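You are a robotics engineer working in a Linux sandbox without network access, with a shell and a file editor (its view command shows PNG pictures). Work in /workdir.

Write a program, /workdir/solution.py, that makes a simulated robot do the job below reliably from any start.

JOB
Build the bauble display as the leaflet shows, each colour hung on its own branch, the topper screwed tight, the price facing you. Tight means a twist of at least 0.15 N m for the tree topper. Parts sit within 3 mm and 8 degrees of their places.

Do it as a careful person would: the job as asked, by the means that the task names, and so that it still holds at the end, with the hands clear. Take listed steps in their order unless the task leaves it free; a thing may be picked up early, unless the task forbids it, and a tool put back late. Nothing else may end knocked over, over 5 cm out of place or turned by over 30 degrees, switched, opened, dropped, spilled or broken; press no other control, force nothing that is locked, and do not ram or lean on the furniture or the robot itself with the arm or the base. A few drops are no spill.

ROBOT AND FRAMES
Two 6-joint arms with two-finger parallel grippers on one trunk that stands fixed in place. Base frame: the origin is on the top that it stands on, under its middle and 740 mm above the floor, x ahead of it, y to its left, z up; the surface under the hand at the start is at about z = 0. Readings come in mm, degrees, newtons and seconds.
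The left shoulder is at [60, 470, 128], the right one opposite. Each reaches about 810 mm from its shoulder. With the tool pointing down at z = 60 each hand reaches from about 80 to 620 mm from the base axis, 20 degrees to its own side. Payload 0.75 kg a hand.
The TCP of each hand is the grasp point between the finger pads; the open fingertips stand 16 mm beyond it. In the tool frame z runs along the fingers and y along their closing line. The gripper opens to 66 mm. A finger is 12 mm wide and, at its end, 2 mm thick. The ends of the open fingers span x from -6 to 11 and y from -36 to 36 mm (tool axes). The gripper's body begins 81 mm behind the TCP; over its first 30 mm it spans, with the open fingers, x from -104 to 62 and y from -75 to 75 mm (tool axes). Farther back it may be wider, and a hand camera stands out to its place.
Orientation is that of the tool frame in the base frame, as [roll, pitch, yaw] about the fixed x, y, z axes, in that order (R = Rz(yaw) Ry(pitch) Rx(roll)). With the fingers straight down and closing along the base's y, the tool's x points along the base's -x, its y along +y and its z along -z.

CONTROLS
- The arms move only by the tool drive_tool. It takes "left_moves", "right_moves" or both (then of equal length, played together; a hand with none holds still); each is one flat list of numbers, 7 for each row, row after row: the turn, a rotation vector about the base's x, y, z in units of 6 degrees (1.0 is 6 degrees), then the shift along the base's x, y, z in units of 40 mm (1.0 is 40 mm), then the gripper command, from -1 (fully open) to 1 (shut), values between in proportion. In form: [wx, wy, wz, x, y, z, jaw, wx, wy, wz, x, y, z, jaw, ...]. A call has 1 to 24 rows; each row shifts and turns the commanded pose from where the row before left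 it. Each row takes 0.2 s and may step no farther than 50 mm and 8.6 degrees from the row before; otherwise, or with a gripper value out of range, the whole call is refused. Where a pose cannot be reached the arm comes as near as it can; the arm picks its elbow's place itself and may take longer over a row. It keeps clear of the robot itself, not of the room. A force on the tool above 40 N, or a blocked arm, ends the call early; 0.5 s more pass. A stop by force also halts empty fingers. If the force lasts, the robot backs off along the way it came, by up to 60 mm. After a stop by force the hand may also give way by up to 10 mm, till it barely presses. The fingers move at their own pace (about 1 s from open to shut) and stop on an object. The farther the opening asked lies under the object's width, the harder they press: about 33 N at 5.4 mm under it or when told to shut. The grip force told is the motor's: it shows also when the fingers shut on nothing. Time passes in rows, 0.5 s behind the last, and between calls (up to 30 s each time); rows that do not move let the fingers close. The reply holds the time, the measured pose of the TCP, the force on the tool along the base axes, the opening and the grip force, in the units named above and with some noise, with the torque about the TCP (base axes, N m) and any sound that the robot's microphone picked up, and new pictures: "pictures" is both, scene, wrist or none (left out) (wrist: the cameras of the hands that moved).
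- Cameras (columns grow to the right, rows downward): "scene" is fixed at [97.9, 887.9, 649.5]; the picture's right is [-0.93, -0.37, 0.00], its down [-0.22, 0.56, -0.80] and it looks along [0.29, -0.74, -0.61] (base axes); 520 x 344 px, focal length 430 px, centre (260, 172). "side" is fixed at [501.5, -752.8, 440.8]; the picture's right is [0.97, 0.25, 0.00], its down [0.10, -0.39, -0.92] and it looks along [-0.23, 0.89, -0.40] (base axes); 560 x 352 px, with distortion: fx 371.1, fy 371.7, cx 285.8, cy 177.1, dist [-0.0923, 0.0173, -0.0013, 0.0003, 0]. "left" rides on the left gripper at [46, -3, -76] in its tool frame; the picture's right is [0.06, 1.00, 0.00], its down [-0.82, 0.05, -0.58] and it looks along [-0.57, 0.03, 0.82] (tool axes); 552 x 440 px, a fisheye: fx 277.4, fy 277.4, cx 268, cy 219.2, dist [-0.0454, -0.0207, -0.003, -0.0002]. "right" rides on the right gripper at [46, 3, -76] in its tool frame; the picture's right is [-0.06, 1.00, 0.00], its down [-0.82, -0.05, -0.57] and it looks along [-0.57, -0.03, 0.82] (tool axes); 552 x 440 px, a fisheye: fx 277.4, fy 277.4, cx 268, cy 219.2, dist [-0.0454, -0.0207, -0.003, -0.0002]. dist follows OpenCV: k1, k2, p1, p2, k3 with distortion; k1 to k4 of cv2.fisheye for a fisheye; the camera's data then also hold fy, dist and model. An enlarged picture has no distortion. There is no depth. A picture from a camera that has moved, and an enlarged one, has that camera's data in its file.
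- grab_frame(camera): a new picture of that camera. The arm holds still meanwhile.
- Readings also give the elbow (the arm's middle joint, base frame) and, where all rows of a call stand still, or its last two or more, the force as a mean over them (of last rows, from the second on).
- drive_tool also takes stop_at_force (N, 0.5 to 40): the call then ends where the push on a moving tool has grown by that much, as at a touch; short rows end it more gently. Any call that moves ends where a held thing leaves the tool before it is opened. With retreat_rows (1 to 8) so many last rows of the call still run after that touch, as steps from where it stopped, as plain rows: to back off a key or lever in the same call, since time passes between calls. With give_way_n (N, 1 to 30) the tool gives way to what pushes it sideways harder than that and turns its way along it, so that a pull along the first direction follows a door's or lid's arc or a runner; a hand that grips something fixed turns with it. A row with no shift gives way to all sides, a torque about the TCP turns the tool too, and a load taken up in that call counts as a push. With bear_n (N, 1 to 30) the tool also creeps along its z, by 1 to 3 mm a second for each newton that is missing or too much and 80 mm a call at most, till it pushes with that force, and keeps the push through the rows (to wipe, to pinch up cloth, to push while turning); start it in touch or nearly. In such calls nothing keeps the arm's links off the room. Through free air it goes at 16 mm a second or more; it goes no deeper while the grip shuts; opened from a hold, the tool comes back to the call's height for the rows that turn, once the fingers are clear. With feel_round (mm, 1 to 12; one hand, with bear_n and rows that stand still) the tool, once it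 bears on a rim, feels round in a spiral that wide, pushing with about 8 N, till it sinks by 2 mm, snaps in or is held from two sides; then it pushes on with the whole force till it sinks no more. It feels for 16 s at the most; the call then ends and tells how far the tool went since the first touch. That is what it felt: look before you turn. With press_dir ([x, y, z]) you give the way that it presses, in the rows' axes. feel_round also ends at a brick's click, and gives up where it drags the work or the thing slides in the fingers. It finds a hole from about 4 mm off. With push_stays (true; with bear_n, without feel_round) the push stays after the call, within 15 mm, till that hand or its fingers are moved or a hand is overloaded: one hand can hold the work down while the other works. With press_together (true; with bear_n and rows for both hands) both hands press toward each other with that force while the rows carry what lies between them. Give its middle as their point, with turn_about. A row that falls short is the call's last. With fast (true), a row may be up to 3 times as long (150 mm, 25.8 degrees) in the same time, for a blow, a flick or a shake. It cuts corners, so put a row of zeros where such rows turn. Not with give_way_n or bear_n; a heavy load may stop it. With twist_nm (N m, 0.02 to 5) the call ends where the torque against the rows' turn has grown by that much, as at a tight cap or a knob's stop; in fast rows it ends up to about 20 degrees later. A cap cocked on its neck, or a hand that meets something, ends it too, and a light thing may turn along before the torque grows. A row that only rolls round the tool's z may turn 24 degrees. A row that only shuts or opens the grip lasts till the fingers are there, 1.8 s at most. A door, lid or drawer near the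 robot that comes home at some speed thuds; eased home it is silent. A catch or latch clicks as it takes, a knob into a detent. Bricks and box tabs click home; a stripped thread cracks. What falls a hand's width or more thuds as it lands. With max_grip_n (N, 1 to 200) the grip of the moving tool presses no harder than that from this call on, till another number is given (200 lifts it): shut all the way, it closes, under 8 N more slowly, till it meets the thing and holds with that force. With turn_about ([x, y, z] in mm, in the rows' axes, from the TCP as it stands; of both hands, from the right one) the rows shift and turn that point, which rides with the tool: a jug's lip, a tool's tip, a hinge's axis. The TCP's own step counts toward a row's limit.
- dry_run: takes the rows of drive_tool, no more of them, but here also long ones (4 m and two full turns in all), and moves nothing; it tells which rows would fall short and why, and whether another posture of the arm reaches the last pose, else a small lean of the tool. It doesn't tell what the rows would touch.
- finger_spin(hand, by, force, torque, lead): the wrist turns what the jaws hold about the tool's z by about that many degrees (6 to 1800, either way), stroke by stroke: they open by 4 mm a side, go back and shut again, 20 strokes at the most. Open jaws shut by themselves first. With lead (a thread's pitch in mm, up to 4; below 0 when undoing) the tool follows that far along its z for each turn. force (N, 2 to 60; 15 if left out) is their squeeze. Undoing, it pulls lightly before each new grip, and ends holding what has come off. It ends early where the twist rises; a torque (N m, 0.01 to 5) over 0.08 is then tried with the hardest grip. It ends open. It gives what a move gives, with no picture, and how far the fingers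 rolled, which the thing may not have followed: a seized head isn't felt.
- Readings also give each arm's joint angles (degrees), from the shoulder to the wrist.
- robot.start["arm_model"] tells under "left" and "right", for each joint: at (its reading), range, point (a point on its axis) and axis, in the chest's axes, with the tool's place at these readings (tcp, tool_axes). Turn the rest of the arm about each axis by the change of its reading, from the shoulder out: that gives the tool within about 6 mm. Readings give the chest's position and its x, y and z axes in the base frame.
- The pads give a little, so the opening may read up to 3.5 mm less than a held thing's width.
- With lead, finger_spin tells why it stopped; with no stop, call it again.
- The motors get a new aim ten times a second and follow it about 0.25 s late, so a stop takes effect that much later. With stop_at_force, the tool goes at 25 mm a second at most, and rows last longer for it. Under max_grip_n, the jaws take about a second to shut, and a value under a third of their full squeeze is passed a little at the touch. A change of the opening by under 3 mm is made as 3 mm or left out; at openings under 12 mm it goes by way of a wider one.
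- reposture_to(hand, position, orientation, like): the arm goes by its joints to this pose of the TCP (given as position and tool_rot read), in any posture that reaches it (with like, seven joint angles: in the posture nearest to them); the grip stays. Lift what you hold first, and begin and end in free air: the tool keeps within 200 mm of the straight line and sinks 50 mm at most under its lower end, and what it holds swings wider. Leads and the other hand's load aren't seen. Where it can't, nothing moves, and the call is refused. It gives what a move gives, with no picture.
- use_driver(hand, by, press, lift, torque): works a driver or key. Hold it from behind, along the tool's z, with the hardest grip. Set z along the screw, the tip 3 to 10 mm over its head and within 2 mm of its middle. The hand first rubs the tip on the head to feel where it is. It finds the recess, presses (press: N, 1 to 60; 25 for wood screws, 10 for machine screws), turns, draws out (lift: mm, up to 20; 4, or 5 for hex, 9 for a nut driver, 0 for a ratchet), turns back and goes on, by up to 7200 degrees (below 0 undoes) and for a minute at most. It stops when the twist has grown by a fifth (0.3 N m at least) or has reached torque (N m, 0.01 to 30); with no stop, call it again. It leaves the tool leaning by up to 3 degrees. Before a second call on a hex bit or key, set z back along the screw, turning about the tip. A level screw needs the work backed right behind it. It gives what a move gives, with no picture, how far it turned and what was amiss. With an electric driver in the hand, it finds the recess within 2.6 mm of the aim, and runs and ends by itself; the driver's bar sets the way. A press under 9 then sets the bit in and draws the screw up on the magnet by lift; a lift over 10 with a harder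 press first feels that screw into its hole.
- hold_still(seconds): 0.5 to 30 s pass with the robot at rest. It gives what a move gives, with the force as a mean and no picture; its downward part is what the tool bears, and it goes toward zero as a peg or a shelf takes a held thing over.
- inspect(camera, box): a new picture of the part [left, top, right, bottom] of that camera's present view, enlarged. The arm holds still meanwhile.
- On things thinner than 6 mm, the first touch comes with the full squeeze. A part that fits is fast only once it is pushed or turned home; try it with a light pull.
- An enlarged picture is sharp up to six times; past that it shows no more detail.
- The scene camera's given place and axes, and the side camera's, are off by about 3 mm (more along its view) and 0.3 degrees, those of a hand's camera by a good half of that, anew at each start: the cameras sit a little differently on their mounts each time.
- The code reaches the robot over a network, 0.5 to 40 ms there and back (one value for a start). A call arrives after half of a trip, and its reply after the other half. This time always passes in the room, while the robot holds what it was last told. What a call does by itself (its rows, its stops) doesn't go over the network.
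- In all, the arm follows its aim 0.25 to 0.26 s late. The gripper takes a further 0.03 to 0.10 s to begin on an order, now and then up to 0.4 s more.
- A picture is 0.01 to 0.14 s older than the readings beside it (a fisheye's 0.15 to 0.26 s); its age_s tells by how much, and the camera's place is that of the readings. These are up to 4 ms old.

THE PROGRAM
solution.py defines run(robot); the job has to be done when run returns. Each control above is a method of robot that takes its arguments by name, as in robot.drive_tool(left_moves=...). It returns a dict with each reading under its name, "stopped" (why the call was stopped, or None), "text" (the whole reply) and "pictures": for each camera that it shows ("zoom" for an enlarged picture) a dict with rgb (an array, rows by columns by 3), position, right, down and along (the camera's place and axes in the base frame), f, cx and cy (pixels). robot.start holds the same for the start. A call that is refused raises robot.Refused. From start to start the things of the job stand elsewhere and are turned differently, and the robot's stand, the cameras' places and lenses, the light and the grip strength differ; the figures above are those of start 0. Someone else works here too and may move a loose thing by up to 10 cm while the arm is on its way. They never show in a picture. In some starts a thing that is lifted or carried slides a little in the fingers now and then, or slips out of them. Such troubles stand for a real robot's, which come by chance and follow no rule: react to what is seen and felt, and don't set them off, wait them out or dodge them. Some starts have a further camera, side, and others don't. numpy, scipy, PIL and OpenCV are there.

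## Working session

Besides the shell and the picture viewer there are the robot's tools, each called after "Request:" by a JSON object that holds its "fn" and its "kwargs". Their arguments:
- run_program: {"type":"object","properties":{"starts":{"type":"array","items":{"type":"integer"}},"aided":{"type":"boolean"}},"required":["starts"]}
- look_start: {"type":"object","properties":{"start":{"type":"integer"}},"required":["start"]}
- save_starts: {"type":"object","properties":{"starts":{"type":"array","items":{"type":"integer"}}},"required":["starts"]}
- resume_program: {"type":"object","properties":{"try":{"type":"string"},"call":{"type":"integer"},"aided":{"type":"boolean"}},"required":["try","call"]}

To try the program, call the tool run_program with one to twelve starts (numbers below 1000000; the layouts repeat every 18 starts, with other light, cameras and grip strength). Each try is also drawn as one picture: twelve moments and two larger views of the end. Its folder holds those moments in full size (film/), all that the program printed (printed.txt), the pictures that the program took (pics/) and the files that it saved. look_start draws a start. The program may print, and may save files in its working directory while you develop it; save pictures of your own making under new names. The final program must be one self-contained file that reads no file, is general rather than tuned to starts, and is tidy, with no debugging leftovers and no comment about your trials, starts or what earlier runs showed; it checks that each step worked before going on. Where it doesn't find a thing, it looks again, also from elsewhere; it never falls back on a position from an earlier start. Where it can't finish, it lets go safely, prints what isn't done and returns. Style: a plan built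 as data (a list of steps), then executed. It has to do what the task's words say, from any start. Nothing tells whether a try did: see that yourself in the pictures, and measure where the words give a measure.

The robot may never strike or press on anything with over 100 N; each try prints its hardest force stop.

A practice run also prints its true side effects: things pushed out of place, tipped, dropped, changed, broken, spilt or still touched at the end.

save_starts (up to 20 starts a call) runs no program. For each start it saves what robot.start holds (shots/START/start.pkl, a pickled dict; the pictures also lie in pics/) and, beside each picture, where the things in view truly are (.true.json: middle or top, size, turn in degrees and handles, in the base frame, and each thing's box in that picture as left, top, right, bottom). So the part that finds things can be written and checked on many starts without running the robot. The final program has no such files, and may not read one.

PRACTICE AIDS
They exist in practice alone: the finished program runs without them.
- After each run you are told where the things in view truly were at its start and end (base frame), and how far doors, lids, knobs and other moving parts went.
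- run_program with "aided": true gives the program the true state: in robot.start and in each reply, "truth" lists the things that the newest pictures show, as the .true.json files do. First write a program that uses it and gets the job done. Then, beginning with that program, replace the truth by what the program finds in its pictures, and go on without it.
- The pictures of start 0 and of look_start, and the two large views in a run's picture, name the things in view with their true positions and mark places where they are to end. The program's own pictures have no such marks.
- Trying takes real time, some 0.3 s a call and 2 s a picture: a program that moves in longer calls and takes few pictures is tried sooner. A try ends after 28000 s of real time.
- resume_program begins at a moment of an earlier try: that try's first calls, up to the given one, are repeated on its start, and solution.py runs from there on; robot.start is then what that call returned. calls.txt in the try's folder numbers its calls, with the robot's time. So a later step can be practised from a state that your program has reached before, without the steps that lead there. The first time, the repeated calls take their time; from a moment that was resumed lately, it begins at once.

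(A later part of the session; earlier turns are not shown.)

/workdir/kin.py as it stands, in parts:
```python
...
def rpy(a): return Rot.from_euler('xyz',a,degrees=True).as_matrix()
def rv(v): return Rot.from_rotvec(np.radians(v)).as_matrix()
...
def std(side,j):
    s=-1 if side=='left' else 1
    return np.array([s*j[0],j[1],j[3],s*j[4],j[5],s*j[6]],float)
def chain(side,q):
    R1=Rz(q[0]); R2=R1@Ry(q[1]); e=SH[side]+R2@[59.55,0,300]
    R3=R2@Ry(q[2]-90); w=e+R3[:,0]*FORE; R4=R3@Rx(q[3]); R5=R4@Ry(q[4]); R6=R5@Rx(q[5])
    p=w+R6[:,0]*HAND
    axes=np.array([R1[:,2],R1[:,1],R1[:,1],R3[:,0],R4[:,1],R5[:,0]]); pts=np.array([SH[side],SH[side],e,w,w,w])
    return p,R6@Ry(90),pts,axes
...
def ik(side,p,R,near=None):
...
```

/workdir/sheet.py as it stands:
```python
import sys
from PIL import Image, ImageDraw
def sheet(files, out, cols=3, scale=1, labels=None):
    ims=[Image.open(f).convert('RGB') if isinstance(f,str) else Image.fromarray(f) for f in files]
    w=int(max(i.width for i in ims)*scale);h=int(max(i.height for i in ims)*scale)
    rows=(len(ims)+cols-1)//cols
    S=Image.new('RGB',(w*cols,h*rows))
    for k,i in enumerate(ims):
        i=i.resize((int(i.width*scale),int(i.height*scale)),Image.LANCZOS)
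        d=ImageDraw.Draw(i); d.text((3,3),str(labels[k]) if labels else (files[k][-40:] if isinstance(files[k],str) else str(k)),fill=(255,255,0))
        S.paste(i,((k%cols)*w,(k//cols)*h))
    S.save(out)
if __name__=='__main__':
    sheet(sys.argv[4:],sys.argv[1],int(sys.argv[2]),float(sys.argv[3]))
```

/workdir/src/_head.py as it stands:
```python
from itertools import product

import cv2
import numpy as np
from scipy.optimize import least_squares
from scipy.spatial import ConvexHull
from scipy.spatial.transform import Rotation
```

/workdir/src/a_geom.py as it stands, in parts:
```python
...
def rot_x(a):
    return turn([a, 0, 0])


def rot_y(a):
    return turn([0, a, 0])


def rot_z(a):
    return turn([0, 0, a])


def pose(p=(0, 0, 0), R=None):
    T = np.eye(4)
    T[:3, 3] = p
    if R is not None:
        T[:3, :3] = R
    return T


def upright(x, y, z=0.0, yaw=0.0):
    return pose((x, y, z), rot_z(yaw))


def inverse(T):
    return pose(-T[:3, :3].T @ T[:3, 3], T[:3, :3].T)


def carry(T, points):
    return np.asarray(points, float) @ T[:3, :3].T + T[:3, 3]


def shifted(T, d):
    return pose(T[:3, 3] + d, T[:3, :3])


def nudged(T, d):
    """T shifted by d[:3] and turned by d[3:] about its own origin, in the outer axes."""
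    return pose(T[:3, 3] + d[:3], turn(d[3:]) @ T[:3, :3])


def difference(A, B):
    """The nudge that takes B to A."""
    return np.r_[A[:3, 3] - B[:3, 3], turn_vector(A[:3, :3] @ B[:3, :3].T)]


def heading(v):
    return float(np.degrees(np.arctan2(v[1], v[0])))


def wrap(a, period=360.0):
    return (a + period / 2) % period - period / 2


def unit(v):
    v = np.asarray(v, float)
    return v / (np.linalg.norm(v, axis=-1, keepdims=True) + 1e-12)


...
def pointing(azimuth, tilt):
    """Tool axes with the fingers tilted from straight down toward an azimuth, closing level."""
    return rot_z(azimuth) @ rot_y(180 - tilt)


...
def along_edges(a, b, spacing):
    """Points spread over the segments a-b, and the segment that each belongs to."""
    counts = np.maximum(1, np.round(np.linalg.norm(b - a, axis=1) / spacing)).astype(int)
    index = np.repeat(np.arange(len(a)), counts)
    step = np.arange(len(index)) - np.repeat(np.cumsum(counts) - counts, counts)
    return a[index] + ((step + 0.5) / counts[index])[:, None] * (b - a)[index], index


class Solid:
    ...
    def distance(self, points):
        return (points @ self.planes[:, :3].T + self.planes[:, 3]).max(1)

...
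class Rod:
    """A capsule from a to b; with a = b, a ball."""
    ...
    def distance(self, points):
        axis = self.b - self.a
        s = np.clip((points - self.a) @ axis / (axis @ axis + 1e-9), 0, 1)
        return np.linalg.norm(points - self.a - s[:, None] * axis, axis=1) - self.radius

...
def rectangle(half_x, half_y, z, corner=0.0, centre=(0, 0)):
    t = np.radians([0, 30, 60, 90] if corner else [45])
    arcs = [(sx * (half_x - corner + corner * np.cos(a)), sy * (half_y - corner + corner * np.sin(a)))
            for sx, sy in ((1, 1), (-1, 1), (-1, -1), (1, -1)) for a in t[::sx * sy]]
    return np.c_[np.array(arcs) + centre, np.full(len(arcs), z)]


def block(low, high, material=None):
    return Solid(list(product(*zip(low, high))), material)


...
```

View /workdir/v/a.png

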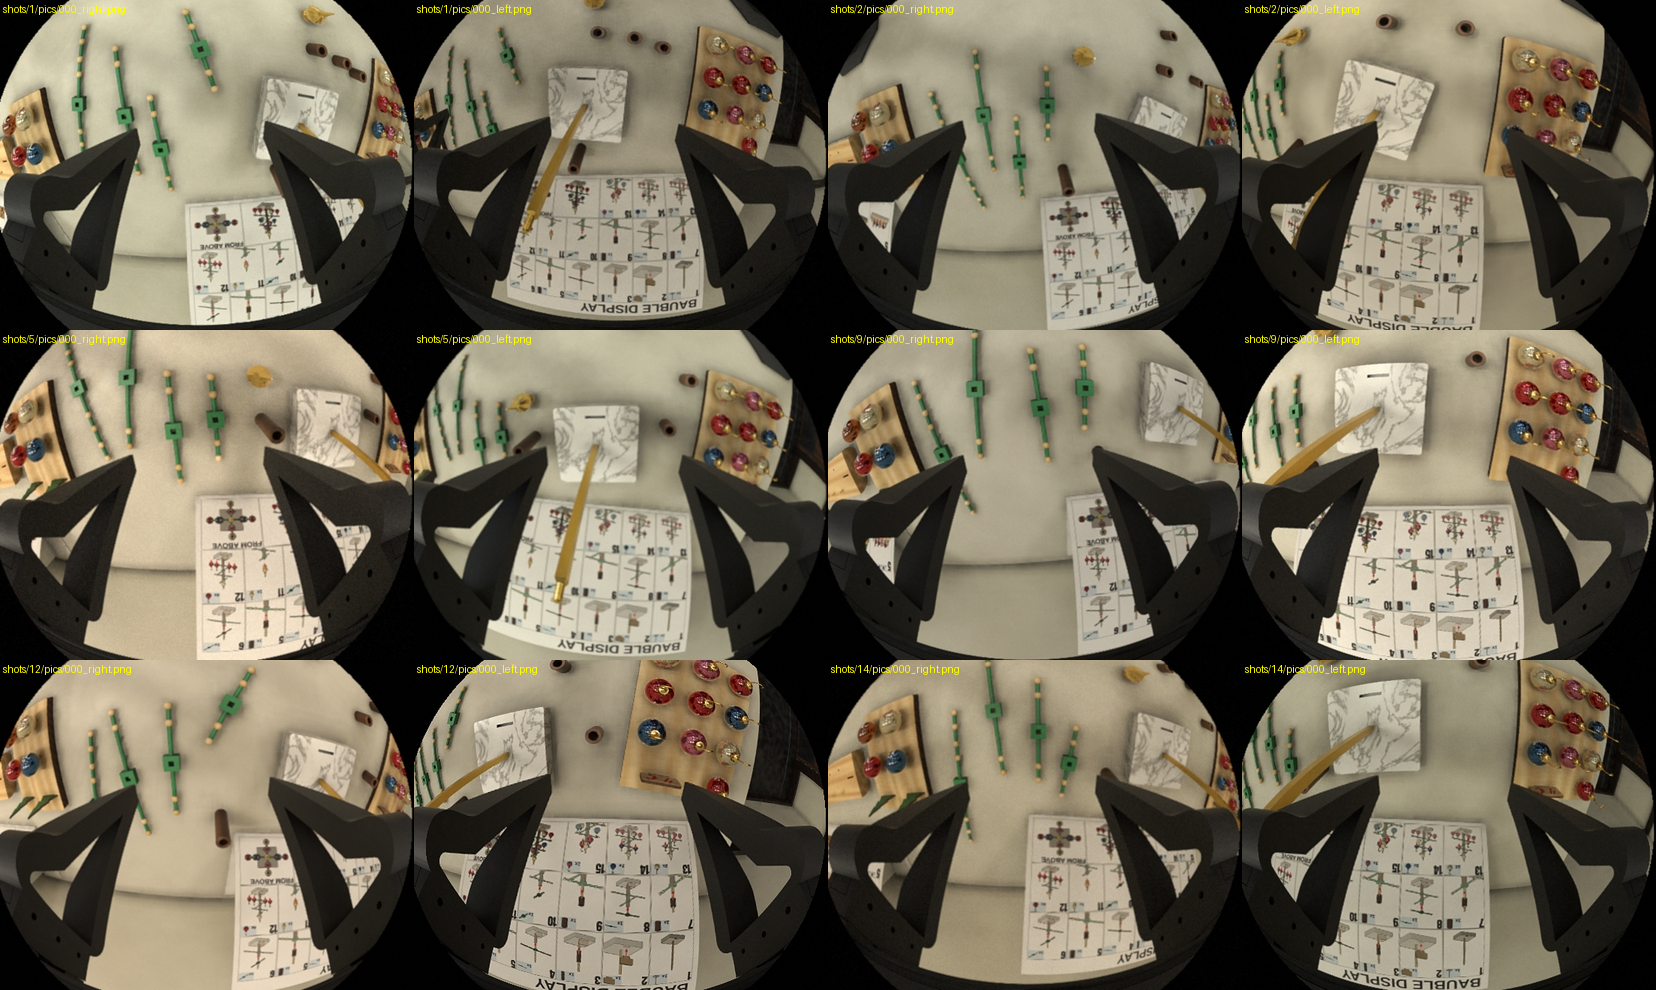

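```bash
cd /workdir; python3 - <<'E'
import pickle,numpy as np
from kin import *
np.set_printoptions(precision=2,suppress=True,linewidth=170)
L=pickle.load(open('runs/003_start13/log.pkl','rb'))
r=L[0][2]; p=np.array(r['left_position']); R=rpy(r['left_tool_rot'])
prev=None;E=[];Tq=[]
for n,k,r in L[1:]:
    if n=='drive_tool' and 'left_moves' in k:
        for row in np.reshape(k['left_moves'],(-1,7)): p=p+row[3:6]*40; R=rv(row[:3]*6)@R
        c=ik('left',p,R); q=ik('left',r['left_position'],rpy(r['left_tool_rot']))
        P,_,pts,ax=chain('left',q); J=np.vstack([np.cross(ax,P-pts).T/1000,ax.T])
        tau=J.T@np.r_[r['left_contact_force'],r['left_ft_torque']]
        E.append(c-q);Tq.append(tau)
        if prev is not None and len(E)%2==0: print('cmd-q',c-q,'dq',q-prev,'tau',tau)
        prev=q
E=np.array(E);Tq=np.array(Tq)
for j in range(6): print(j,np.polyfit(E[3:,j],Tq[3:,j],1), np.corrcoef(E[3:,j],Tq[3:,j])[0,1])
E
```

```text
cmd-q [-0.83  0.48 -0.02  0.66 -0.11 -0.91] dq [ 27.98  21.98 -19.27 -12.27  -5.85  34.71] tau [-0.51  1.51  4.86 -0.42  2.75 -0.06]
cmd-q [-0.15 -0.2   0.65 -0.05 -0.1  -0.36] dq [-0.01 -0.01  0.02  0.   -0.   -0.01] tau [ 0.21 -1.14 -2.61  0.22 -1.25 -0.02]
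cmd-q [ 0.08  0.23  0.18 -0.05 -0.05 -0.14] dq [ 0.14 -0.01  0.01 -0.   -0.    0.14] tau [-0.67  0.4   1.64 -0.31  0.74 -0.02]
cmd-q [ 0.08  0.57  0.07 -0.11 -0.06 -0.24] dq [ 0.25  0.09 -0.34  0.06  0.03  0.37] tau [-0.45  1.07  4.33 -0.17  2.1  -0.07]
cmd-q [ 0.06  0.62 -0.02 -0.03  0.04 -0.25] dq [ 0.15  0.35 -0.44 -0.    0.08  0.15] tau [-0.33  0.98  4.63 -0.16  2.41 -0.04]
cmd-q [ 0.14  0.63  0.   -0.02  0.01 -0.17] dq [ 0.25  0.17 -0.17 -0.    0.    0.25] tau [-0.25  0.67  4.03 -0.07  2.15 -0.06]
cmd-q [-0.15  0.4   0.27 -0.02 -0.03 -0.36] dq [ 0.01 -0.01  0.01 -0.   -0.    0.01] tau [-0.29  0.48  2.18 -0.11  1.04  0.  ]
cmd-q [-0.43 -0.05  0.78 -0.02 -0.09 -0.64] dq [-0.06  0.01 -0.01  0.    0.   -0.06] tau [ 0.64 -0.1   0.4   0.43  0.13 -0.02]
cmd-q [-0.18 -0.51  1.11 -0.05 -0.24 -0.49] dq [-0.23  0.06  0.09  0.02  0.13 -0.12] tau [ 0.34 -1.09 -3.12  0.25 -1.62  0.  ]
cmd-q [-0.33 -0.93  1.06 -0.01 -0.27 -0.54] dq [-0.23 -0.05  0.37  0.02 -0.04 -0.33] tau [ 0.38 -0.49 -3.82  0.3  -2.43  0.02]
cmd-q [-0.21 -1.29  0.87 -0.04 -0.28 -0.42] dq [-0.26 -0.11  0.36  0.01 -0.11 -0.26] tau [ 0.48 -0.09 -4.15  0.37 -2.82  0.05]
cmd-q [-0.09 -1.34  1.09 -0.03 -0.32 -0.29] dq [-0.02 -0.36  0.27 -0.01 -0.05 -0.02] tau [ 0.1  -0.24 -4.33  0.12 -2.92 -0.03]
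cmd-q [ 0.09 -1.33  1.07  0.04 -0.38 -0.1 ] dq [ 0.14 -0.15  0.17 -0.07  0.05  0.12] tau [-0.47 -0.31 -4.49 -0.23 -2.84 -0.04]
cmd-q [ 0.22 -1.48  1.25 -0.05 -0.47 -0.09] dq [ 0.12  0.    0.02  0.   -0.02  0.12] tau [-0.55 -0.24 -4.41 -0.28 -2.84 -0.05]
cmd-q [ 0.1  -1.21  0.92 -0.05 -0.41 -0.22] dq [ 0.26 -0.23  0.28  0.   -0.05  0.26] tau [-0.1  -0.21 -4.43 -0.03 -2.73 -0.08]
cmd-q [ 0.17 -1.22  0.82 -0.05 -0.31 -0.05] dq [ 0.32 -0.25  0.39  0.   -0.14  0.22] tau [-0.49 -0.14 -4.24 -0.22 -2.56 -0.03]
cmd-q [-0.09 -0.96  0.6   0.02 -0.27 -0.29] dq [ 0.   -0.01  0.05  0.   -0.04  0.  ] tau [ 0.02  0.15 -3.67  0.1  -2.31  0.04]
cmd-q [-0.21 -0.6   0.21  0.02 -0.24 -0.41] dq [-0.29  0.02 -0.02 -0.    0.   -0.29] tau [ 0.11  0.59 -0.96  0.14 -0.74 -0.  ]
cmd-q [-0.11 -0.22  0.05 -0.03 -0.25 -0.32] dq [-0.43  0.01 -0.26  0.05  0.04 -0.42] tau [0.26 1.66 3.21 0.22 1.31 0.02]
cmd-q [ 0.01  0.14  0.04 -0.07 -0.11 -0.21] dq [-0.34  0.04 -0.42  0.05  0.02 -0.33] tau [ 0.28  1.37  3.82  0.24  1.72 -0.01]
cmd-q [-0.1   0.57  0.07 -0.04 -0.   -0.31] dq [-0.18 -0.   -0.37 -0.02 -0.05 -0.19] tau [0.15 0.8  4.43 0.17 2.35 0.03]
cmd-q [-0.08  0.31  0.44  0.03 -0.18 -0.28] dq [-0.04  0.3  -0.68 -0.07  0.46 -0.06] tau [0.23 0.93 4.4  0.22 2.21 0.04]
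cmd-q [-0.05  0.37  0.22 -0.05 -0.09 -0.27] dq [-0.02  0.1  -0.46  0.07  0.29 -0.  ] tau [-0.02  0.92  4.42  0.05  2.24  0.  ]
cmd-q [ 0.03  0.53  0.16 -0.04 -0.05 -0.19] dq [-0.1   0.02 -0.38 -0.01  0.22 -0.1 ] tau [0.49 0.91 4.37 0.34 2.24 0.01]
cmd-q [ 0.07  0.48  0.23  0.03 -0.15 -0.12] dq [ 0.02  0.08 -0.28 -0.07  0.28 -0.  ] tau [ 0.22  1.17  4.58  0.16  2.23 -0.03]
cmd-q [ 0.09  0.57 -0.09 -0.05  0.01 -0.13] dq [ 0.01  0.06 -0.23 -0.    0.17  0.01] tau [-0.14  1.14  4.33  0.01  2.03 -0.02]
cmd-q [ 0.11  0.51  0.44 -0.04 -0.31 -0.1 ] dq [0. 0. 0. 0. 0. 0.] tau [-0.19  0.7   3.06 -0.08  1.74 -0.04]
cmd-q [ 0.03  0.32  0.93  0.04 -0.4  -0.16] dq [ 0.07 -0.    0.32 -0.08 -0.39  0.04] tau [ 0.22 -1.42 -1.84  0.21 -0.1  -0.02]
cmd-q [ 0.07  0.18  1.02 -0.04 -0.42 -0.14] dq [ 0.03  0.03  0.23 -0.   -0.26  0.03] tau [-0.16 -1.31 -1.79 -0.06 -0.16 -0.03]
cmd-q [ 0.08  0.02  0.94  0.03 -0.4  -0.12] dq [ 0.05 -0.01  0.64 -0.06 -0.42  0.03] tau [-0.02 -1.48 -2.76  0.02 -0.72 -0.03]
cmd-q [ 0.12 -0.13  0.91 -0.06 -0.43 -0.1 ] dq [-0.02  0.05  0.37  0.01 -0.29 -0.02] tau [-0.18 -0.88 -2.09 -0.05 -0.68 -0.07]
0 [-1.39 -0.05] -0.7289838717091957
1 [0.48 0.21] 0.3855396515515176
2 [-7.21  3.95] -0.888061940404768
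3 [1.18 0.09] 0.18448216149576474
4 [8.87 1.86] 0.7333481514005684
5 [-0.13 -0.05] -0.5982454892160761
```

```bash
cd /workdir; cat > src/b_kin.py <<'E'
# ---------------------------------------------------------------- the arms' geometry

SHOULDER = {"left": np.array([60.0, 470.0, 128.0]), "right": np.array([60.0, -470.0, 128.0])}
UPPER_ARM, FOREARM, HAND = np.array([59.55, 0.0, 300.0]), 300.0, 199.8
JOINT_LOW = np.array([-170, -98, 22, -168, -100, -168.0])
JOINT_HIGH = np.array([170, 66, 170, 168, 121, 168.0])
TOOL_AXES = rot_y(90)


def chain(side, q):
    """The tool's pose, and a point and an axis for each joint."""
    waist = rot_z(q[0])
    elbow = SHOULDER[side] + waist @ rot_y(q[1]) @ UPPER_ARM
    fore = waist @ rot_y(q[1] + q[2] - 90)
    wrist = elbow + FOREARM * fore[:, 0]
    hand = fore @ rot_x(q[3]) @ rot_y(q[4])
    tool = pose(wrist + HAND * hand[:, 0], hand @ rot_x(q[5]) @ TOOL_AXES)
    points = np.array([SHOULDER[side], SHOULDER[side], elbow, wrist, wrist, wrist])
    axes = np.array([waist[:, 2], waist[:, 1], waist[:, 1], fore[:, 0], hand[:, 1], hand[:, 0]])
    return tool, points, axes


def forward(side, q):
    return chain(side, q)[0]


def jacobian(side, q, point=None):
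    """Shift (mm) and turn (degrees) of the tool at a point, for a degree of each joint."""
    tool, points, axes = chain(side, q)
    point = tool[:3, 3] if point is None else point
    return np.vstack([np.radians(np.cross(axes, point - points)).T, axes.T])


def joints_for(side, T, near=None):
    """Joint angles that give a tool pose, or None beyond the arm's length."""
    w = T[:3, 3] - HAND * T[:3, 2] - SHOULDER[side]
    upper = np.linalg.norm(UPPER_ARM)
    c = (w @ w - upper ** 2 - FOREARM ** 2) / (2 * upper * FOREARM)
    if abs(c) > 1:
        return None
    bend, crank = np.arccos(c), np.arctan2(UPPER_ARM[0], UPPER_ARM[2])
    rise = np.arctan2(w[2], np.hypot(w[0], w[1])) + np.arctan2(FOREARM * np.sin(bend), upper + FOREARM * c)
    arm = [heading(w), 90 - np.degrees(crank + rise), np.degrees(bend + crank)]
    M = (rot_z(arm[0]) @ rot_y(arm[1] + arm[2] - 90)).T @ T[:3, :3] @ TOOL_AXES.T
    wrist = np.degrees([np.arctan2(M[1, 0], -M[2, 0]), np.arccos(np.clip(M[0, 0], -1, 1)), np.arctan2(M[0, 1], M[0, 2])])
    if near is not None:
        ways = [near[3:] + wrap(x - near[3:]) for x in (wrist, wrist * [1, -1, 1] + [180, 0, 180])]
        wrist = min(ways, key=lambda x: np.abs(x - near[3:]).sum())
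    return np.r_[arm, wrist]


def within_limits(q):
    return q is not None and bool(np.all(q > JOINT_LOW) and np.all(q < JOINT_HIGH))


def read_joints(side, reply):
    """The joint angles, refined by the finer readings of the tool and the elbow."""
    sign = -1 if side == "left" else 1
    q = np.array(reply[side + "_joint angles"])[[0, 1, 3, 4, 5, 6]] * [sign, 1, 1, sign, 1, sign]
    read = pose(reply[side + "_position"], Rotation.from_euler("xyz", reply[side + "_tool_rot"], degrees=True).as_matrix())
    tool, points, _ = chain(side, q)
    elbow = jacobian(side, q, points[2])[:3] * [1, 1, 0, 0, 0, 0]
    A = np.vstack([jacobian(side, q), 0.3 * elbow, np.eye(6)])
    b = np.r_[difference(read, tool), 0.3 * (reply[side + "_elbow"] - points[2]), np.zeros(6)]
    return q + np.linalg.lstsq(A, b, rcond=None)[0]

E
cat > exp_common.py <<'E'
import pickle
LOG=[]
class Rec:
    def __init__(s,robot): s.r=robot; s.start=robot.start; s.Refused=robot.Refused; s.last=robot.start; LOG.append(('start',{},robot.start))
    def __getattr__(s,n):
        def f(**k):
            r=getattr(s.r,n)(**k); LOG.append((n,k,r))
            if 'left_position' in r: s.last=r
            return r
        return f
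def save(): pickle.dump(LOG,open('log.pkl','wb'))
def proj0(pic,P):
    P=np.atleast_2d(P)-pic['position']; x,y,z=P@pic['right'],P@pic['down'],P@pic['along']
    r=np.hypot(x,y)+1e-9; t=np.arctan2(r,z); k=pic['dist']; td=t*(1+k[0]*t**2+k[1]*t**4+k[2]*t**6+k[3]*t**8)
    return np.c_[pic['cx']+pic['f']*x/r*td,pic['cy']+pic['f']*y/r*td]
class A0:
    def __init__(s,robot,side):
        s.r=robot; s.side=side; s.jaw=-1; s.aim=forward(side,s.q())
        T=forward(side,s.q()); p=robot.start['pictures'][side]; s.pic=p
        s.mount=inverse(T)@pose(p['position'],np.array([p['right'],p['down'],p['along']]).T)
    def q(s): return read_joints(s.side,s.r.last)
    def drive(s,Ts,rest=1,**k):
        rows=[]
        for T in Ts:
            d=difference(T,s.aim); s.aim=T; rows.append([*(d[3:]/6),*(d[:3]/40),s.jaw])
        rows+=[[0]*6+[s.jaw]]*rest
        for i in range(0,len(rows),24):
            r=s.r.drive_tool(**{s.side+'_moves':[float(x) for row in rows[i:i+24] for x in row]},**k)
            if r['stopped']: print('stopped',r['stopped']); break
            for key in r:
                if 'out of reach' in key: print(r[key])
        return r
    def goq(s,q,**k):
        q0=joints_for(s.side,s.aim,s.q()); n=1
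        while True:
            Ts=[forward(s.side,q0+(q-q0)*t) for t in np.linspace(0,1,n+1)]
            D=np.array([difference(a,b) for a,b in zip(Ts[1:],Ts)])
            if np.linalg.norm(D[:,:3],axis=1).max()<40 and np.linalg.norm(D[:,3:],axis=1).max()<7.5: break
            n+=1
        return s.drive(Ts[1:],**k)
    def line(s,T,step=40,**k):
        d=difference(T,s.aim); n=int(max(1,np.ceil(np.linalg.norm(d[:3])/step),np.ceil(np.linalg.norm(d[3:])/7.5)))
        return s.drive([nudged(s.aim,d*t) for t in np.arange(1,n+1)/n],**k)
    def cam(s,T=None):
        C=(forward(s.side,s.q()) if T is None else T)@s.mount
        return {**s.pic,'position':C[:3,3],'right':C[:3,0],'down':C[:3,1],'along':C[:3,2]}
    def zoom(s,P,margin=25):
        uv=proj0(s.cam(),P); lo=uv.min(0)-margin; hi=uv.max(0)+margin
        return s.r.inspect(camera=s.side,box=[int(max(lo[0],0)),int(max(lo[1],0)),int(min(hi[0],552)),int(min(hi[1],440))])['pictures']['zoom']
E
cat src/_head.py src/a_geom.py src/b_kin.py exp_common.py > solution.py; cat >> solution.py <<'E'
def run(robot):
    robot=Rec(robot); rng=np.random.default_rng(1)
    try:
        b=[t for t in robot.start['truth'] if t['name']=='marble base'][0]
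        B=upright(*b['centre'][:2],0,b['yaw']); pts=carry(B,np.vstack([rectangle(65,65,0),rectangle(65,65,30),[[0,0,283]]]))
        post=Rod(B[:3,3],B[:3,3]+[0,0,283],5)
        skin=np.vstack([block((-30,-75,-100),(62,75,16)).skin(20),block((-104,-30,-200),(30,30,-100)).skin(20)])
        def ok(side,q):
            T,P,_=chain(side,q); S=carry(T,skin)
            return post.distance(S).min()>45 and S[:,2].min()>105 and post.distance(along_edges(P[2:3],P[3:4],20)[0]).min()>80 and S[:,0].max()<560 and np.hypot(S[:,0],S[:,1]).min()>110
        arms={s:A0(robot,s) for s in ('left','right')}
        arms['right'].line(pose((260,-260,230),pointing(20,10)))
        L=arms['left']; L.line(shifted(L.aim,[0,25,0]));L.line(pose((260,300,300),pointing(-10,10)))
        for side in ('left','right'):
            A=arms[side]; n=0; tries=0
            while n<26 and tries<30000:
                tries+=1
                p=rng.uniform([130,0,130],[500,430,340]) if side=='left' else rng.uniform([180,-300,130],[500,50,320])
                az=heading(B[:3,3]-p)+rng.uniform(-30,30); tilt=rng.choice([0,0,15,30,30,45]);
                T=pose(p,pointing(az,tilt)); q=joints_for(side,T)
                if not within_limits(q) or abs(q[4])<25: continue
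                c=A.cam(T); v=unit(pts-c['position'])
                if (v@c['along']).min()<np.cos(np.radians(40)): continue
                uv=proj0(c,pts)
                if uv[:,0].min()<150 or uv[:,0].max()>390: continue
                q0=A.q()
                if not all(ok(side,q0+(q-q0)*t) for t in np.linspace(0.1,1,12)): continue
                A.goq(q,rest=2); A.zoom(pts); n+=1
                if n%4==0:
                    for j in range(2):
                        A.goq(q+(1-2*j)*np.array([2,2,-2,4,4,4.])); A.goq(q,rest=2); A.zoom(pts)
            print(side,n,tries)
            if side=='left': A.line(shifted(A.aim,[0,0,0])); 
            if side=='left':
                for k in range(3000):
                    q=joints_for(side,pose(rng.uniform([200,330,250],[330,430,340]),pointing(-20,10)))
                    if all(ok(side,A.q()+(q-A.q())*t) for t in np.linspace(0.1,1,12)): A.goq(q); break
    finally: save()
E
```

```text
(no output)
```

Request:
{"fn": "run_program", "kwargs": {"starts": [0,5,13], "aided": true}}

```text
start 0: the program ran to its end; ended at 180 s after 181 calls; force stops 0; side effects: none; picture: runs/006_start0/film.png
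truly, at the start (base frame, mm): marble base middle [373.0, 154.0, 141.0], turned -82.0 degrees; long sleeve middle [444.0, -2.0, 38.0], turned -101.0 degrees; longest branch middle [346.0, -242.0, 7.0], turned 13.0 degrees; hooked bauble middle [256.0, 486.0, 47.0], turned -98.0 degrees; hooked bauble middle [307.0, 418.0, 47.0], turned -98.0 degrees; hooked bauble middle [299.0, 359.0, 47.0], turned -98.0 degrees; hooked bauble middle [434.0, 462.0, 47.0], turned -98.0 degrees; short sleeve middle [158.0, 228.0, 18.0], turned -79.0 degrees; long branch middle [376.0, -155.0, 7.0], turned -4.0 degrees; hooked bauble middle [240.0, 367.0, 47.0], turned -98.0 degrees; hooked bauble middle [375.0, 470.0, 47.0], turned -98.0 degrees; short sleeve middle [355.0, 278.0, 18.0], turned -93.0 degrees; short branch middle [357.0, -102.0, 7.0], turned -1.0 degrees; hooked bauble middle [315.0, 478.0, 47.0], turned -98.0 degrees; hooked bauble middle [359.0, 351.0, 47.0], turned -98.0 degrees; short sleeve middle [401.0, 270.0, 18.0], turned -54.0 degrees
truly, at the end (base frame, mm): marble base middle [373.0, 154.0, 141.0], turned -82.0 degrees; long sleeve middle [444.0, -2.0, 38.0], turned -101.0 degrees; longest branch middle [346.0, -242.0, 7.0], turned 13.0 degrees; hooked bauble middle [256.0, 486.0, 47.0], turned -98.0 degrees; hooked bauble middle [307.0, 418.0, 47.0], turned -98.0 degrees; hooked bauble middle [299.0, 359.0, 47.0], turned -98.0 degrees; hooked bauble middle [434.0, 462.0, 47.0], turned -98.0 degrees; short sleeve middle [158.0, 228.0, 18.0], turned -79.0 degrees; long branch middle [376.0, -155.0, 7.0], turned -4.0 degrees; hooked bauble middle [240.0, 367.0, 47.0], turned -98.0 degrees; hooked bauble middle [375.0, 470.0, 47.0], turned -98.0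 degrees; short sleeve middle [355.0, 278.0, 18.0], turned -93.0 degrees; short branch middle [357.0, -102.0, 7.0], turned -1.0 degrees; hooked bauble middle [315.0, 478.0, 47.0], turned -98.0 degrees; hooked bauble middle [359.0, 351.0, 47.0], turned -98.0 degrees; short sleeve middle [401.0, 270.0, 18.0], turned -54.0 degrees
left 26 275
right 26 116

start 5: the program ran to its end; ended at 175 s after 181 calls; force stops 0; side effects: none; picture: runs/006_start5/film.png
truly, at the start (base frame, mm): marble base middle [382.0, 138.0, 141.0], turned -85.0 degrees; long sleeve middle [379.0, 25.0, 38.0], turned -63.0 degrees; longest branch middle [291.0, -253.0, 7.0], turned 12.0 degrees; hooked bauble middle [254.0, 455.0, 47.0], turned -89.0 degrees; hooked bauble middle [316.0, 396.0, 47.0], turned -89.0 degrees; hooked bauble middle [317.0, 336.0, 47.0], turned -89.0 degrees; hooked bauble middle [434.0, 459.0, 47.0], turned -89.0 degrees; short sleeve middle [165.0, 170.0, 18.0], turned -74.0 degrees; long branch middle [297.0, -165.0, 7.0], turned -7.0 degrees; hooked bauble middle [257.0, 335.0, 47.0], turned -89.0 degrees; hooked bauble middle [374.0, 458.0, 47.0], turned -89.0 degrees; short sleeve middle [257.0, 269.0, 18.0], turned -110.0 degrees; short branch middle [389.0, -106.0, 7.0], turned 0.0 degrees; hooked bauble middle [314.0, 456.0, 47.0], turned -89.0 degrees; hooked bauble middle [377.0, 338.0, 47.0], turned -89.0 degrees; short sleeve middle [342.0, 247.0, 18.0], turned -82.0 degrees
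truly, at the end (base frame, mm): marble base middle [382.0, 138.0, 141.0], turned -85.0 degrees; long sleeve middle [379.0, 25.0, 38.0], turned -63.0 degrees; longest branch middle [291.0, -253.0, 7.0], turned 12.0 degrees; hooked bauble middle [254.0, 455.0, 47.0], turned -89.0 degrees; hooked bauble middle [316.0, 396.0, 47.0], turned -89.0 degrees; hooked bauble middle [317.0, 336.0, 47.0], turned -89.0 degrees; hooked bauble middle [434.0, 459.0, 47.0], turned -89.0 degrees; short sleeve middle [165.0, 170.0, 18.0], turned -74.0 degrees; long branch middle [297.0, -165.0, 7.0], turned -7.0 degrees; hooked bauble middle [257.0, 335.0, 47.0], turned -89.0 degrees; hooked bauble middle [374.0, 458.0, 47.0], turned -89.0 degrees; short sleeve middle [257.0, 269.0, 18.0], turned -110.0 degrees; short branch middle [389.0, -106.0, 7.0], turned 0.0 degrees; hooked bauble middle [314.0, 456.0, 47.0], turned -89.0 degrees; hooked bauble middle [377.0, 338.0, 47.0], turned -89.0 degrees; short sleeve middle [342.0, 247.0, 18.0], turned -82.0 degrees
left 26 211
right 26 103

start 13: the program ran to its end; ended at 177 s after 181 calls; force stops 0; side effects: none; picture: runs/006_start13/film.png
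truly, at the start (base frame, mm): marble base middle [406.0, 141.0, 141.0], turned -72.0 degrees; long sleeve middle [428.0, 24.0, 38.0], turned -89.0 degrees; longest branch middle [305.0, -213.0, 7.0], turned 5.0 degrees; hooked bauble middle [309.0, 472.0, 47.0], turned -94.0 degrees; hooked bauble middle [365.0, 409.0, 47.0], turned -94.0 degrees; hooked bauble middle [362.0, 349.0, 47.0], turned -94.0 degrees; hooked bauble middle [489.0, 461.0, 47.0], turned -94.0 degrees; short sleeve middle [176.0, 220.0, 18.0], turned -85.0 degrees; long branch middle [381.0, -150.0, 7.0], turned 3.0 degrees; hooked bauble middle [302.0, 352.0, 47.0], turned -94.0 degrees; hooked bauble middle [429.0, 465.0, 47.0], turned -94.0 degrees; short sleeve middle [286.0, 179.0, 18.0], turned -94.0 degrees; short branch middle [343.0, -100.0, 7.0], turned -1.0 degrees; hooked bauble middle [369.0, 469.0, 47.0], turned -94.0 degrees; hooked bauble middle [422.0, 345.0, 47.0], turned -94.0 degrees; short sleeve middle [344.0, 279.0, 18.0], turned -126.0 degrees
truly, at the end (base frame, mm): marble base middle [406.0, 141.0, 141.0], turned -72.0 degrees; long sleeve middle [428.0, 24.0, 38.0], turned -89.0 degrees; longest branch middle [305.0, -213.0, 7.0], turned 5.0 degrees; hooked bauble middle [309.0, 472.0, 47.0], turned -94.0 degrees; hooked bauble middle [365.0, 409.0, 47.0], turned -94.0 degrees; hooked bauble middle [362.0, 349.0, 47.0], turned -94.0 degrees; hooked bauble middle [489.0, 461.0, 47.0], turned -94.0 degrees; short sleeve middle [176.0, 220.0, 18.0], turned -85.0 degrees; long branch middle [381.0, -150.0, 7.0], turned 3.0 degrees; hooked bauble middle [302.0, 352.0, 47.0], turned -94.0 degrees; hooked bauble middle [429.0, 465.0, 47.0], turned -94.0 degrees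; short sleeve middle [286.0, 179.0, 18.0], turned -94.0 degrees; short branch middle [343.0, -100.0, 7.0], turned -1.0 degrees; hooked bauble middle [369.0, 469.0, 47.0], turned -94.0 degrees; hooked bauble middle [422.0, 345.0, 47.0], turned -94.0 degrees; short sleeve middle [344.0, 279.0, 18.0], turned -126.0 degrees
left 26 137
right 26 104
```

```bash
cd /workdir; python3 - <<'E'
import pickle,numpy as np
from sheet import sheet
ims=[]
for s in (0,5,13):
    L=pickle.load(open(f'runs/006_start{s}/log.pkl','rb'))
    Z=[r['pictures']['zoom'] for n,k,r in L if n=='inspect']
    ims+=[Z[i]['rgb'] for i in (0,7,20,31,45,60)]
    ch=[]
    for z in Z:
        a=z['rgb'][::4,::4].reshape(-1,3).astype(float)+1; l=np.log(a); u=l[:,0]-l[:,1]; v=l[:,2]-l[:,1]
        m=(a[:,1]>60)&(np.abs(u)<.2)&(v>-.4)&(v<0)
        ch.append((np.median(u[m]),np.median(v[m]),np.median(a[m,1]),z['f']))
    ch=np.array(ch); print(s,ch[:38].mean(0).round(3),ch[:38].std(0).round(3),ch[38:].mean(0).round(3),ch[38:].std(0).round(3), Z[0]['rgb'].shape)
sheet(ims,'v/a.png',6,0.5)
E
```

```text
0 [ 5.90000e-02 -1.55000e-01  1.45184e+02  4.55366e+02] [1.0000e-03 6.0000e-03 7.8840e+00 5.6591e+01] [ 7.60000e-02 -1.75000e-01  1.36658e+02  5.03995e+02] [2.0000e-03 3.0000e-03 7.4670e+00 8.5427e+01] (552, 552, 3)
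5 [ 3.10000e-02 -1.61000e-01  1.62395e+02  4.51674e+02] [1.0000e-03 5.0000e-03 9.2130e+00 6.7715e+01] [ 8.80000e-02 -1.86000e-01  1.53974e+02  4.95442e+02] [1.000e-03 4.000e-03 8.561e+00 8.958e+01] (552, 552, 3)
13 [ 2.10000e-02 -1.77000e-01  1.36053e+02  4.34532e+02] [1.0000e-03 4.0000e-03 6.1510e+00 6.4412e+01] [ 1.80000e-02 -1.81000e-01  1.23947e+02  5.03850e+02] [1.0000e-03 4.0000e-03 8.0560e+00 8.6432e+01] (552, 552, 3)
```

View /workdir/v/a.png

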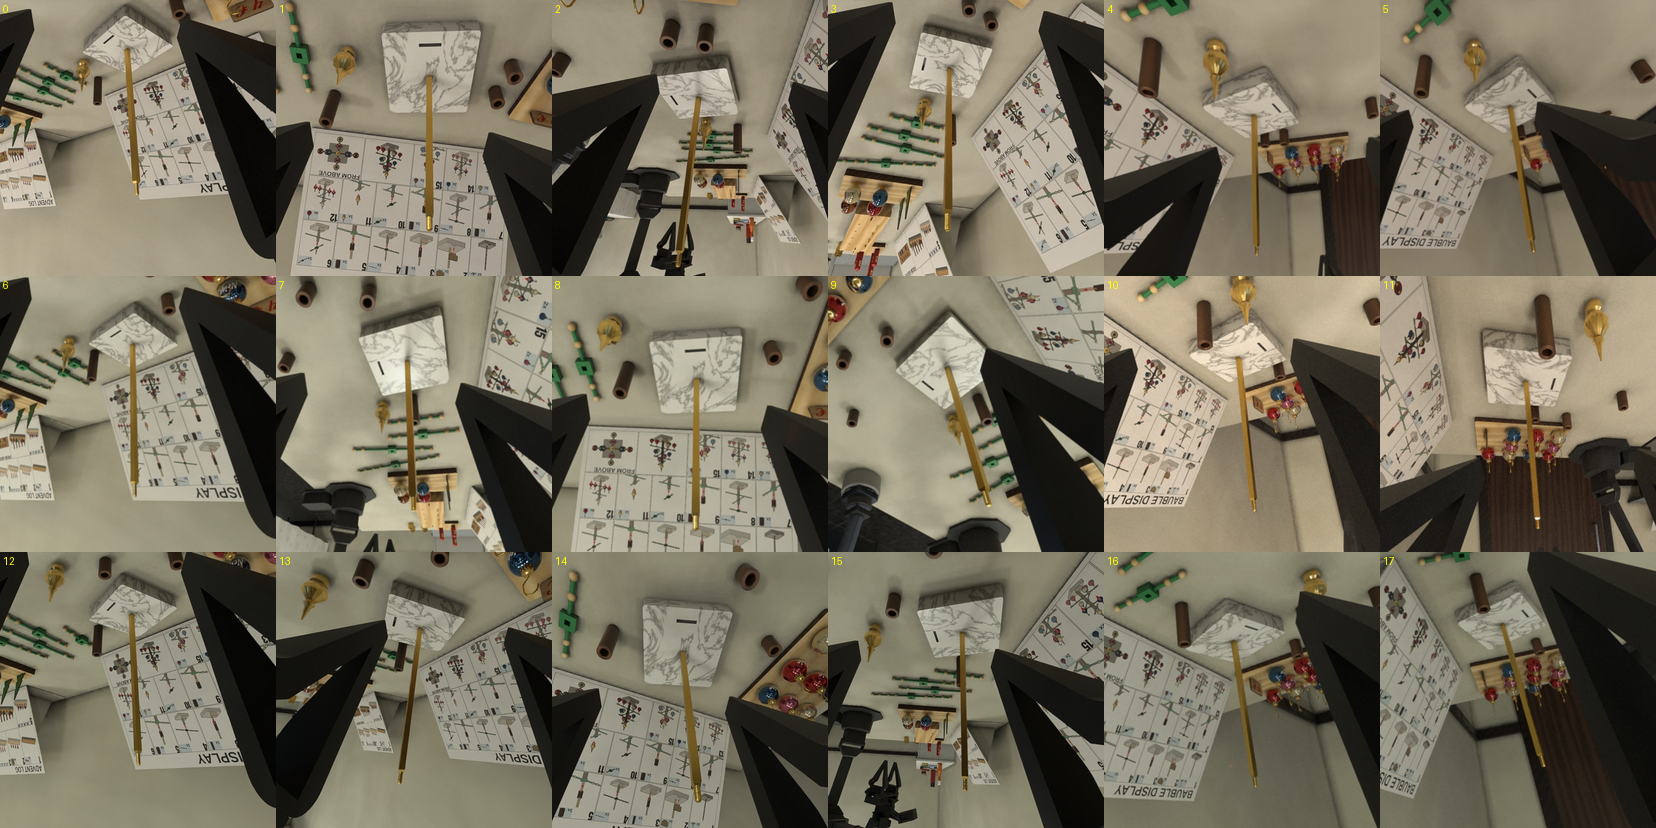

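```bash
cd /workdir; python3 - <<'E'
import pickle,numpy as np,cv2
def white(rgb):
    a=rgb[::3,::3].reshape(-1,3).astype(float)+1; l=np.log(a); u=l[:,0]-l[:,1]; v=l[:,2]-l[:,1]
    m=(a[:,1]>60)&(np.abs(u)<.3)&(v>-.45)&(v<0.1)
    return np.array([np.exp(np.median(u[m])),1,np.exp(np.median(v[m]))])
L=pickle.load(open('runs/004_start13/log.pkl','rb'))
w=white(L[0][2]['pictures']['left']['rgb']); print(w)
def st(name,i,x0,y0,x1,y1):
    a=L[i][2]['pictures']['zoom']['rgb'][y0:y1,x0:x1].reshape(-1,3)/w+6; l=np.log(a)
    u=l[:,0]-l[:,1]; v=l[:,2]-l[:,1]
    print(f'{name:12s} u',np.percentile(u,[5,50,95]).round(2),'v',np.percentile(v,[5,50,95]).round(2),'G',np.percentile(a[:,1],[5,50,95]).round())
st('post',17,250,50,335,180); st('stud',17,265,240,308,340); st('leaflet',17,360,260,540,320); st('wall',17,20,20,200,500)
st('marble',21,250,20,500,150); st('marble side',21,10,300,60,350); st('slot',21,240,245,256,262); st('finger',21,400,300,500,500)
st('sleeve top',22,250,200,310,220); st('sleeve side',22,165,240,190,310); st('sleeve in',22,260,260,300,310); st('shadow',22,130,330,170,390)
st('hub',26,200,260,380,300); st('rod',26,255,20,305,180); st('hubside',26,185,218,245,232); st('bead',29,282,178,295,190)
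st('tray',10,100,150,500,250); st('tag',13,150,350,260,380); st('tagtop',13,160,391,260,394); st('tagtext',13,330,305,345,320);st('hook',13,17,260,27,300)
st('red',7,150,130,360,240); st('pink',7,120,450,290,500); st('gold',5,220,170,420,230); st('blue',13,10,0,220,35); st('cap',7,245,225,300,270); st('trayside',5,300,48,310,52)
w=white(L[0][2]['pictures']['scene']['rgb']); st('topper',35,225,170,295,270)
for s in range(18):
    S=pickle.load(open(f'shots/{s}/start.pkl','rb')); print(s,[np.log(white(S['pictures'][c]['rgb']))[[0,2]].round(2).tolist() for c in ('left','right','scene')],end=' ')
E
```

```text
[1.01960784 1.         0.8496732 ]
post         u [0.2  0.22 0.25] v [-0.84 -0.79 -0.68] G [ 79.  84. 110.]
stud         u [-0.01  0.22  0.36] v [-1.97 -0.7  -0.06] G [ 52.  95. 257.]
leaflet      u [-0.01 -0.01 -0.  ] v [0.05 0.06 0.07] G [202. 203. 205.]
wall         u [-0.    0.    0.01] v [-0.03 -0.02 -0.01] G [152. 164. 178.]
marble       u [-0.02 -0.01  0.  ] v [0.02 0.04 0.06] G [ 98. 168. 202.]
marble side  u [-0.01  0.    0.01] v [-0.02  0.02  0.05] G [ 83. 103. 112.]
slot         u [-0.02 -0.01  0.01] v [-0.03  0.03  0.05] G [ 43.  65. 162.]
finger       u [-0.04 -0.01  0.04] v [-0.04  0.    0.05] G [14. 44. 46.]
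sleeve top   u [0.23 0.25 0.29] v [-0.22 -0.15 -0.13] G [62. 74. 76.]
sleeve side  u [0.06 0.1  0.13] v [-0.12 -0.09 -0.06] G [70. 72. 76.]
sleeve in    u [0.01 0.06 0.19] v [-0.24 -0.17 -0.13] G [26. 30. 35.]
shadow       u [0.   0.01 0.02] v [-0.05 -0.04 -0.03] G [ 90.  99. 101.]
hub          u [-0.76 -0.71 -0.67] v [-0.42 -0.38 -0.36] G [ 86.  97. 102.]
rod          u [-0.75 -0.65 -0.51] v [-0.43 -0.35 -0.25] G [ 77. 102. 115.]
hubside      u [-0.21 -0.17 -0.14] v [-0.19 -0.15 -0.12] G [67. 72. 76.]
bead         u [0.09 0.11 0.12] v [-0.24 -0.19 -0.16] G [154. 172. 184.]
tray         u [0.11 0.13 0.16] v [-0.28 -0.24 -0.19] G [129. 141. 155.]
tag          u [0.17 0.18 0.44] v [-0.28 -0.24 -0.19] G [ 70.  98. 103.]
tagtop       u [-0.01  0.    0.22] v [-0.15  0.04  0.06] G [ 69. 143. 173.]
tagtext      u [0.21 1.3  1.38] v [-0.33 -0.18 -0.08] G [26. 28. 93.]
hook         u [0.22 0.44 0.54] v [-1.19 -0.93 -0.63] G [ 68.  80. 111.]
red          u [0.24 1.22 2.34] v [-0.75 -0.05  0.18] G [  6.  27. 101.]
pink         u [0.5  0.64 0.76] v [0.15 0.24 0.35] G [ 29.  50. 104.]
gold         u [-0.01  0.06  0.18] v [-0.34 -0.16  0.02] G [ 75. 107. 140.]
blue         u [-0.78 -0.45 -0.02] v [0.16 0.38 0.51] G [ 23.  48. 195.]
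cap          u [-0.02  0.18  0.33] v [-0.91 -0.56  0.04] G [ 91. 127. 249.]
trayside     u [0.12 0.12 0.13] v [-0.23 -0.21 -0.2 ] G [142. 144. 145.]
topper       u [0.01 0.18 0.24] v [-0.67 -0.55 -0.12] G [ 63. 103. 139.]
0 [[0.06, -0.15], [0.07, -0.16], [0.03, -0.14]] 1 [[0.05, -0.16], [0.03, -0.16], [0.05, -0.15]] 2 [[0.06, -0.19], [0.04, -0.16], [0.05, -0.15]] 3 [[0.1, -0.19], [0.08, -0.19], [0.06, -0.18]] 4 [[0.04, -0.16], [0.04, -0.18], [0.03, -0.15]] 5 [[0.03, -0.16], [0.09, -0.18], [0.04, -0.16]] 6 [[-0.02, -0.15], [0.05, -0.21], [0.05, -0.18]] 7 [[0.07, -0.17], [0.05, -0.13], [0.08, -0.17]] 8 [[0.09, -0.24], [0.12, -0.24], [0.07, -0.2]] 9 [[0.05, -0.16], [0.05, -0.16], [0.1, -0.21]] 10 [[0.08, -0.19], [0.13, -0.2], [0.07, -0.18]] 11 [[0.07, -0.2], [0.08, -0.21], [0.05, -0.2]] 12 [[0.06, -0.16], [0.09, -0.19], [0.05, -0.16]] 13 [[0.02, -0.16], [0.02, -0.17], [0.06, -0.17]] 14 [[0.04, -0.19], [0.08, -0.2], [0.06, -0.18]] 15 [[-0.03, -0.12], [0.05, -0.16], [0.04, -0.14]] 16 [[0.11, -0.2], [0.1, -0.16], [0.1, -0.2]] 17 [[0.1, -0.24], [0.06, -0.22], [0.13, -0.25]] 
```

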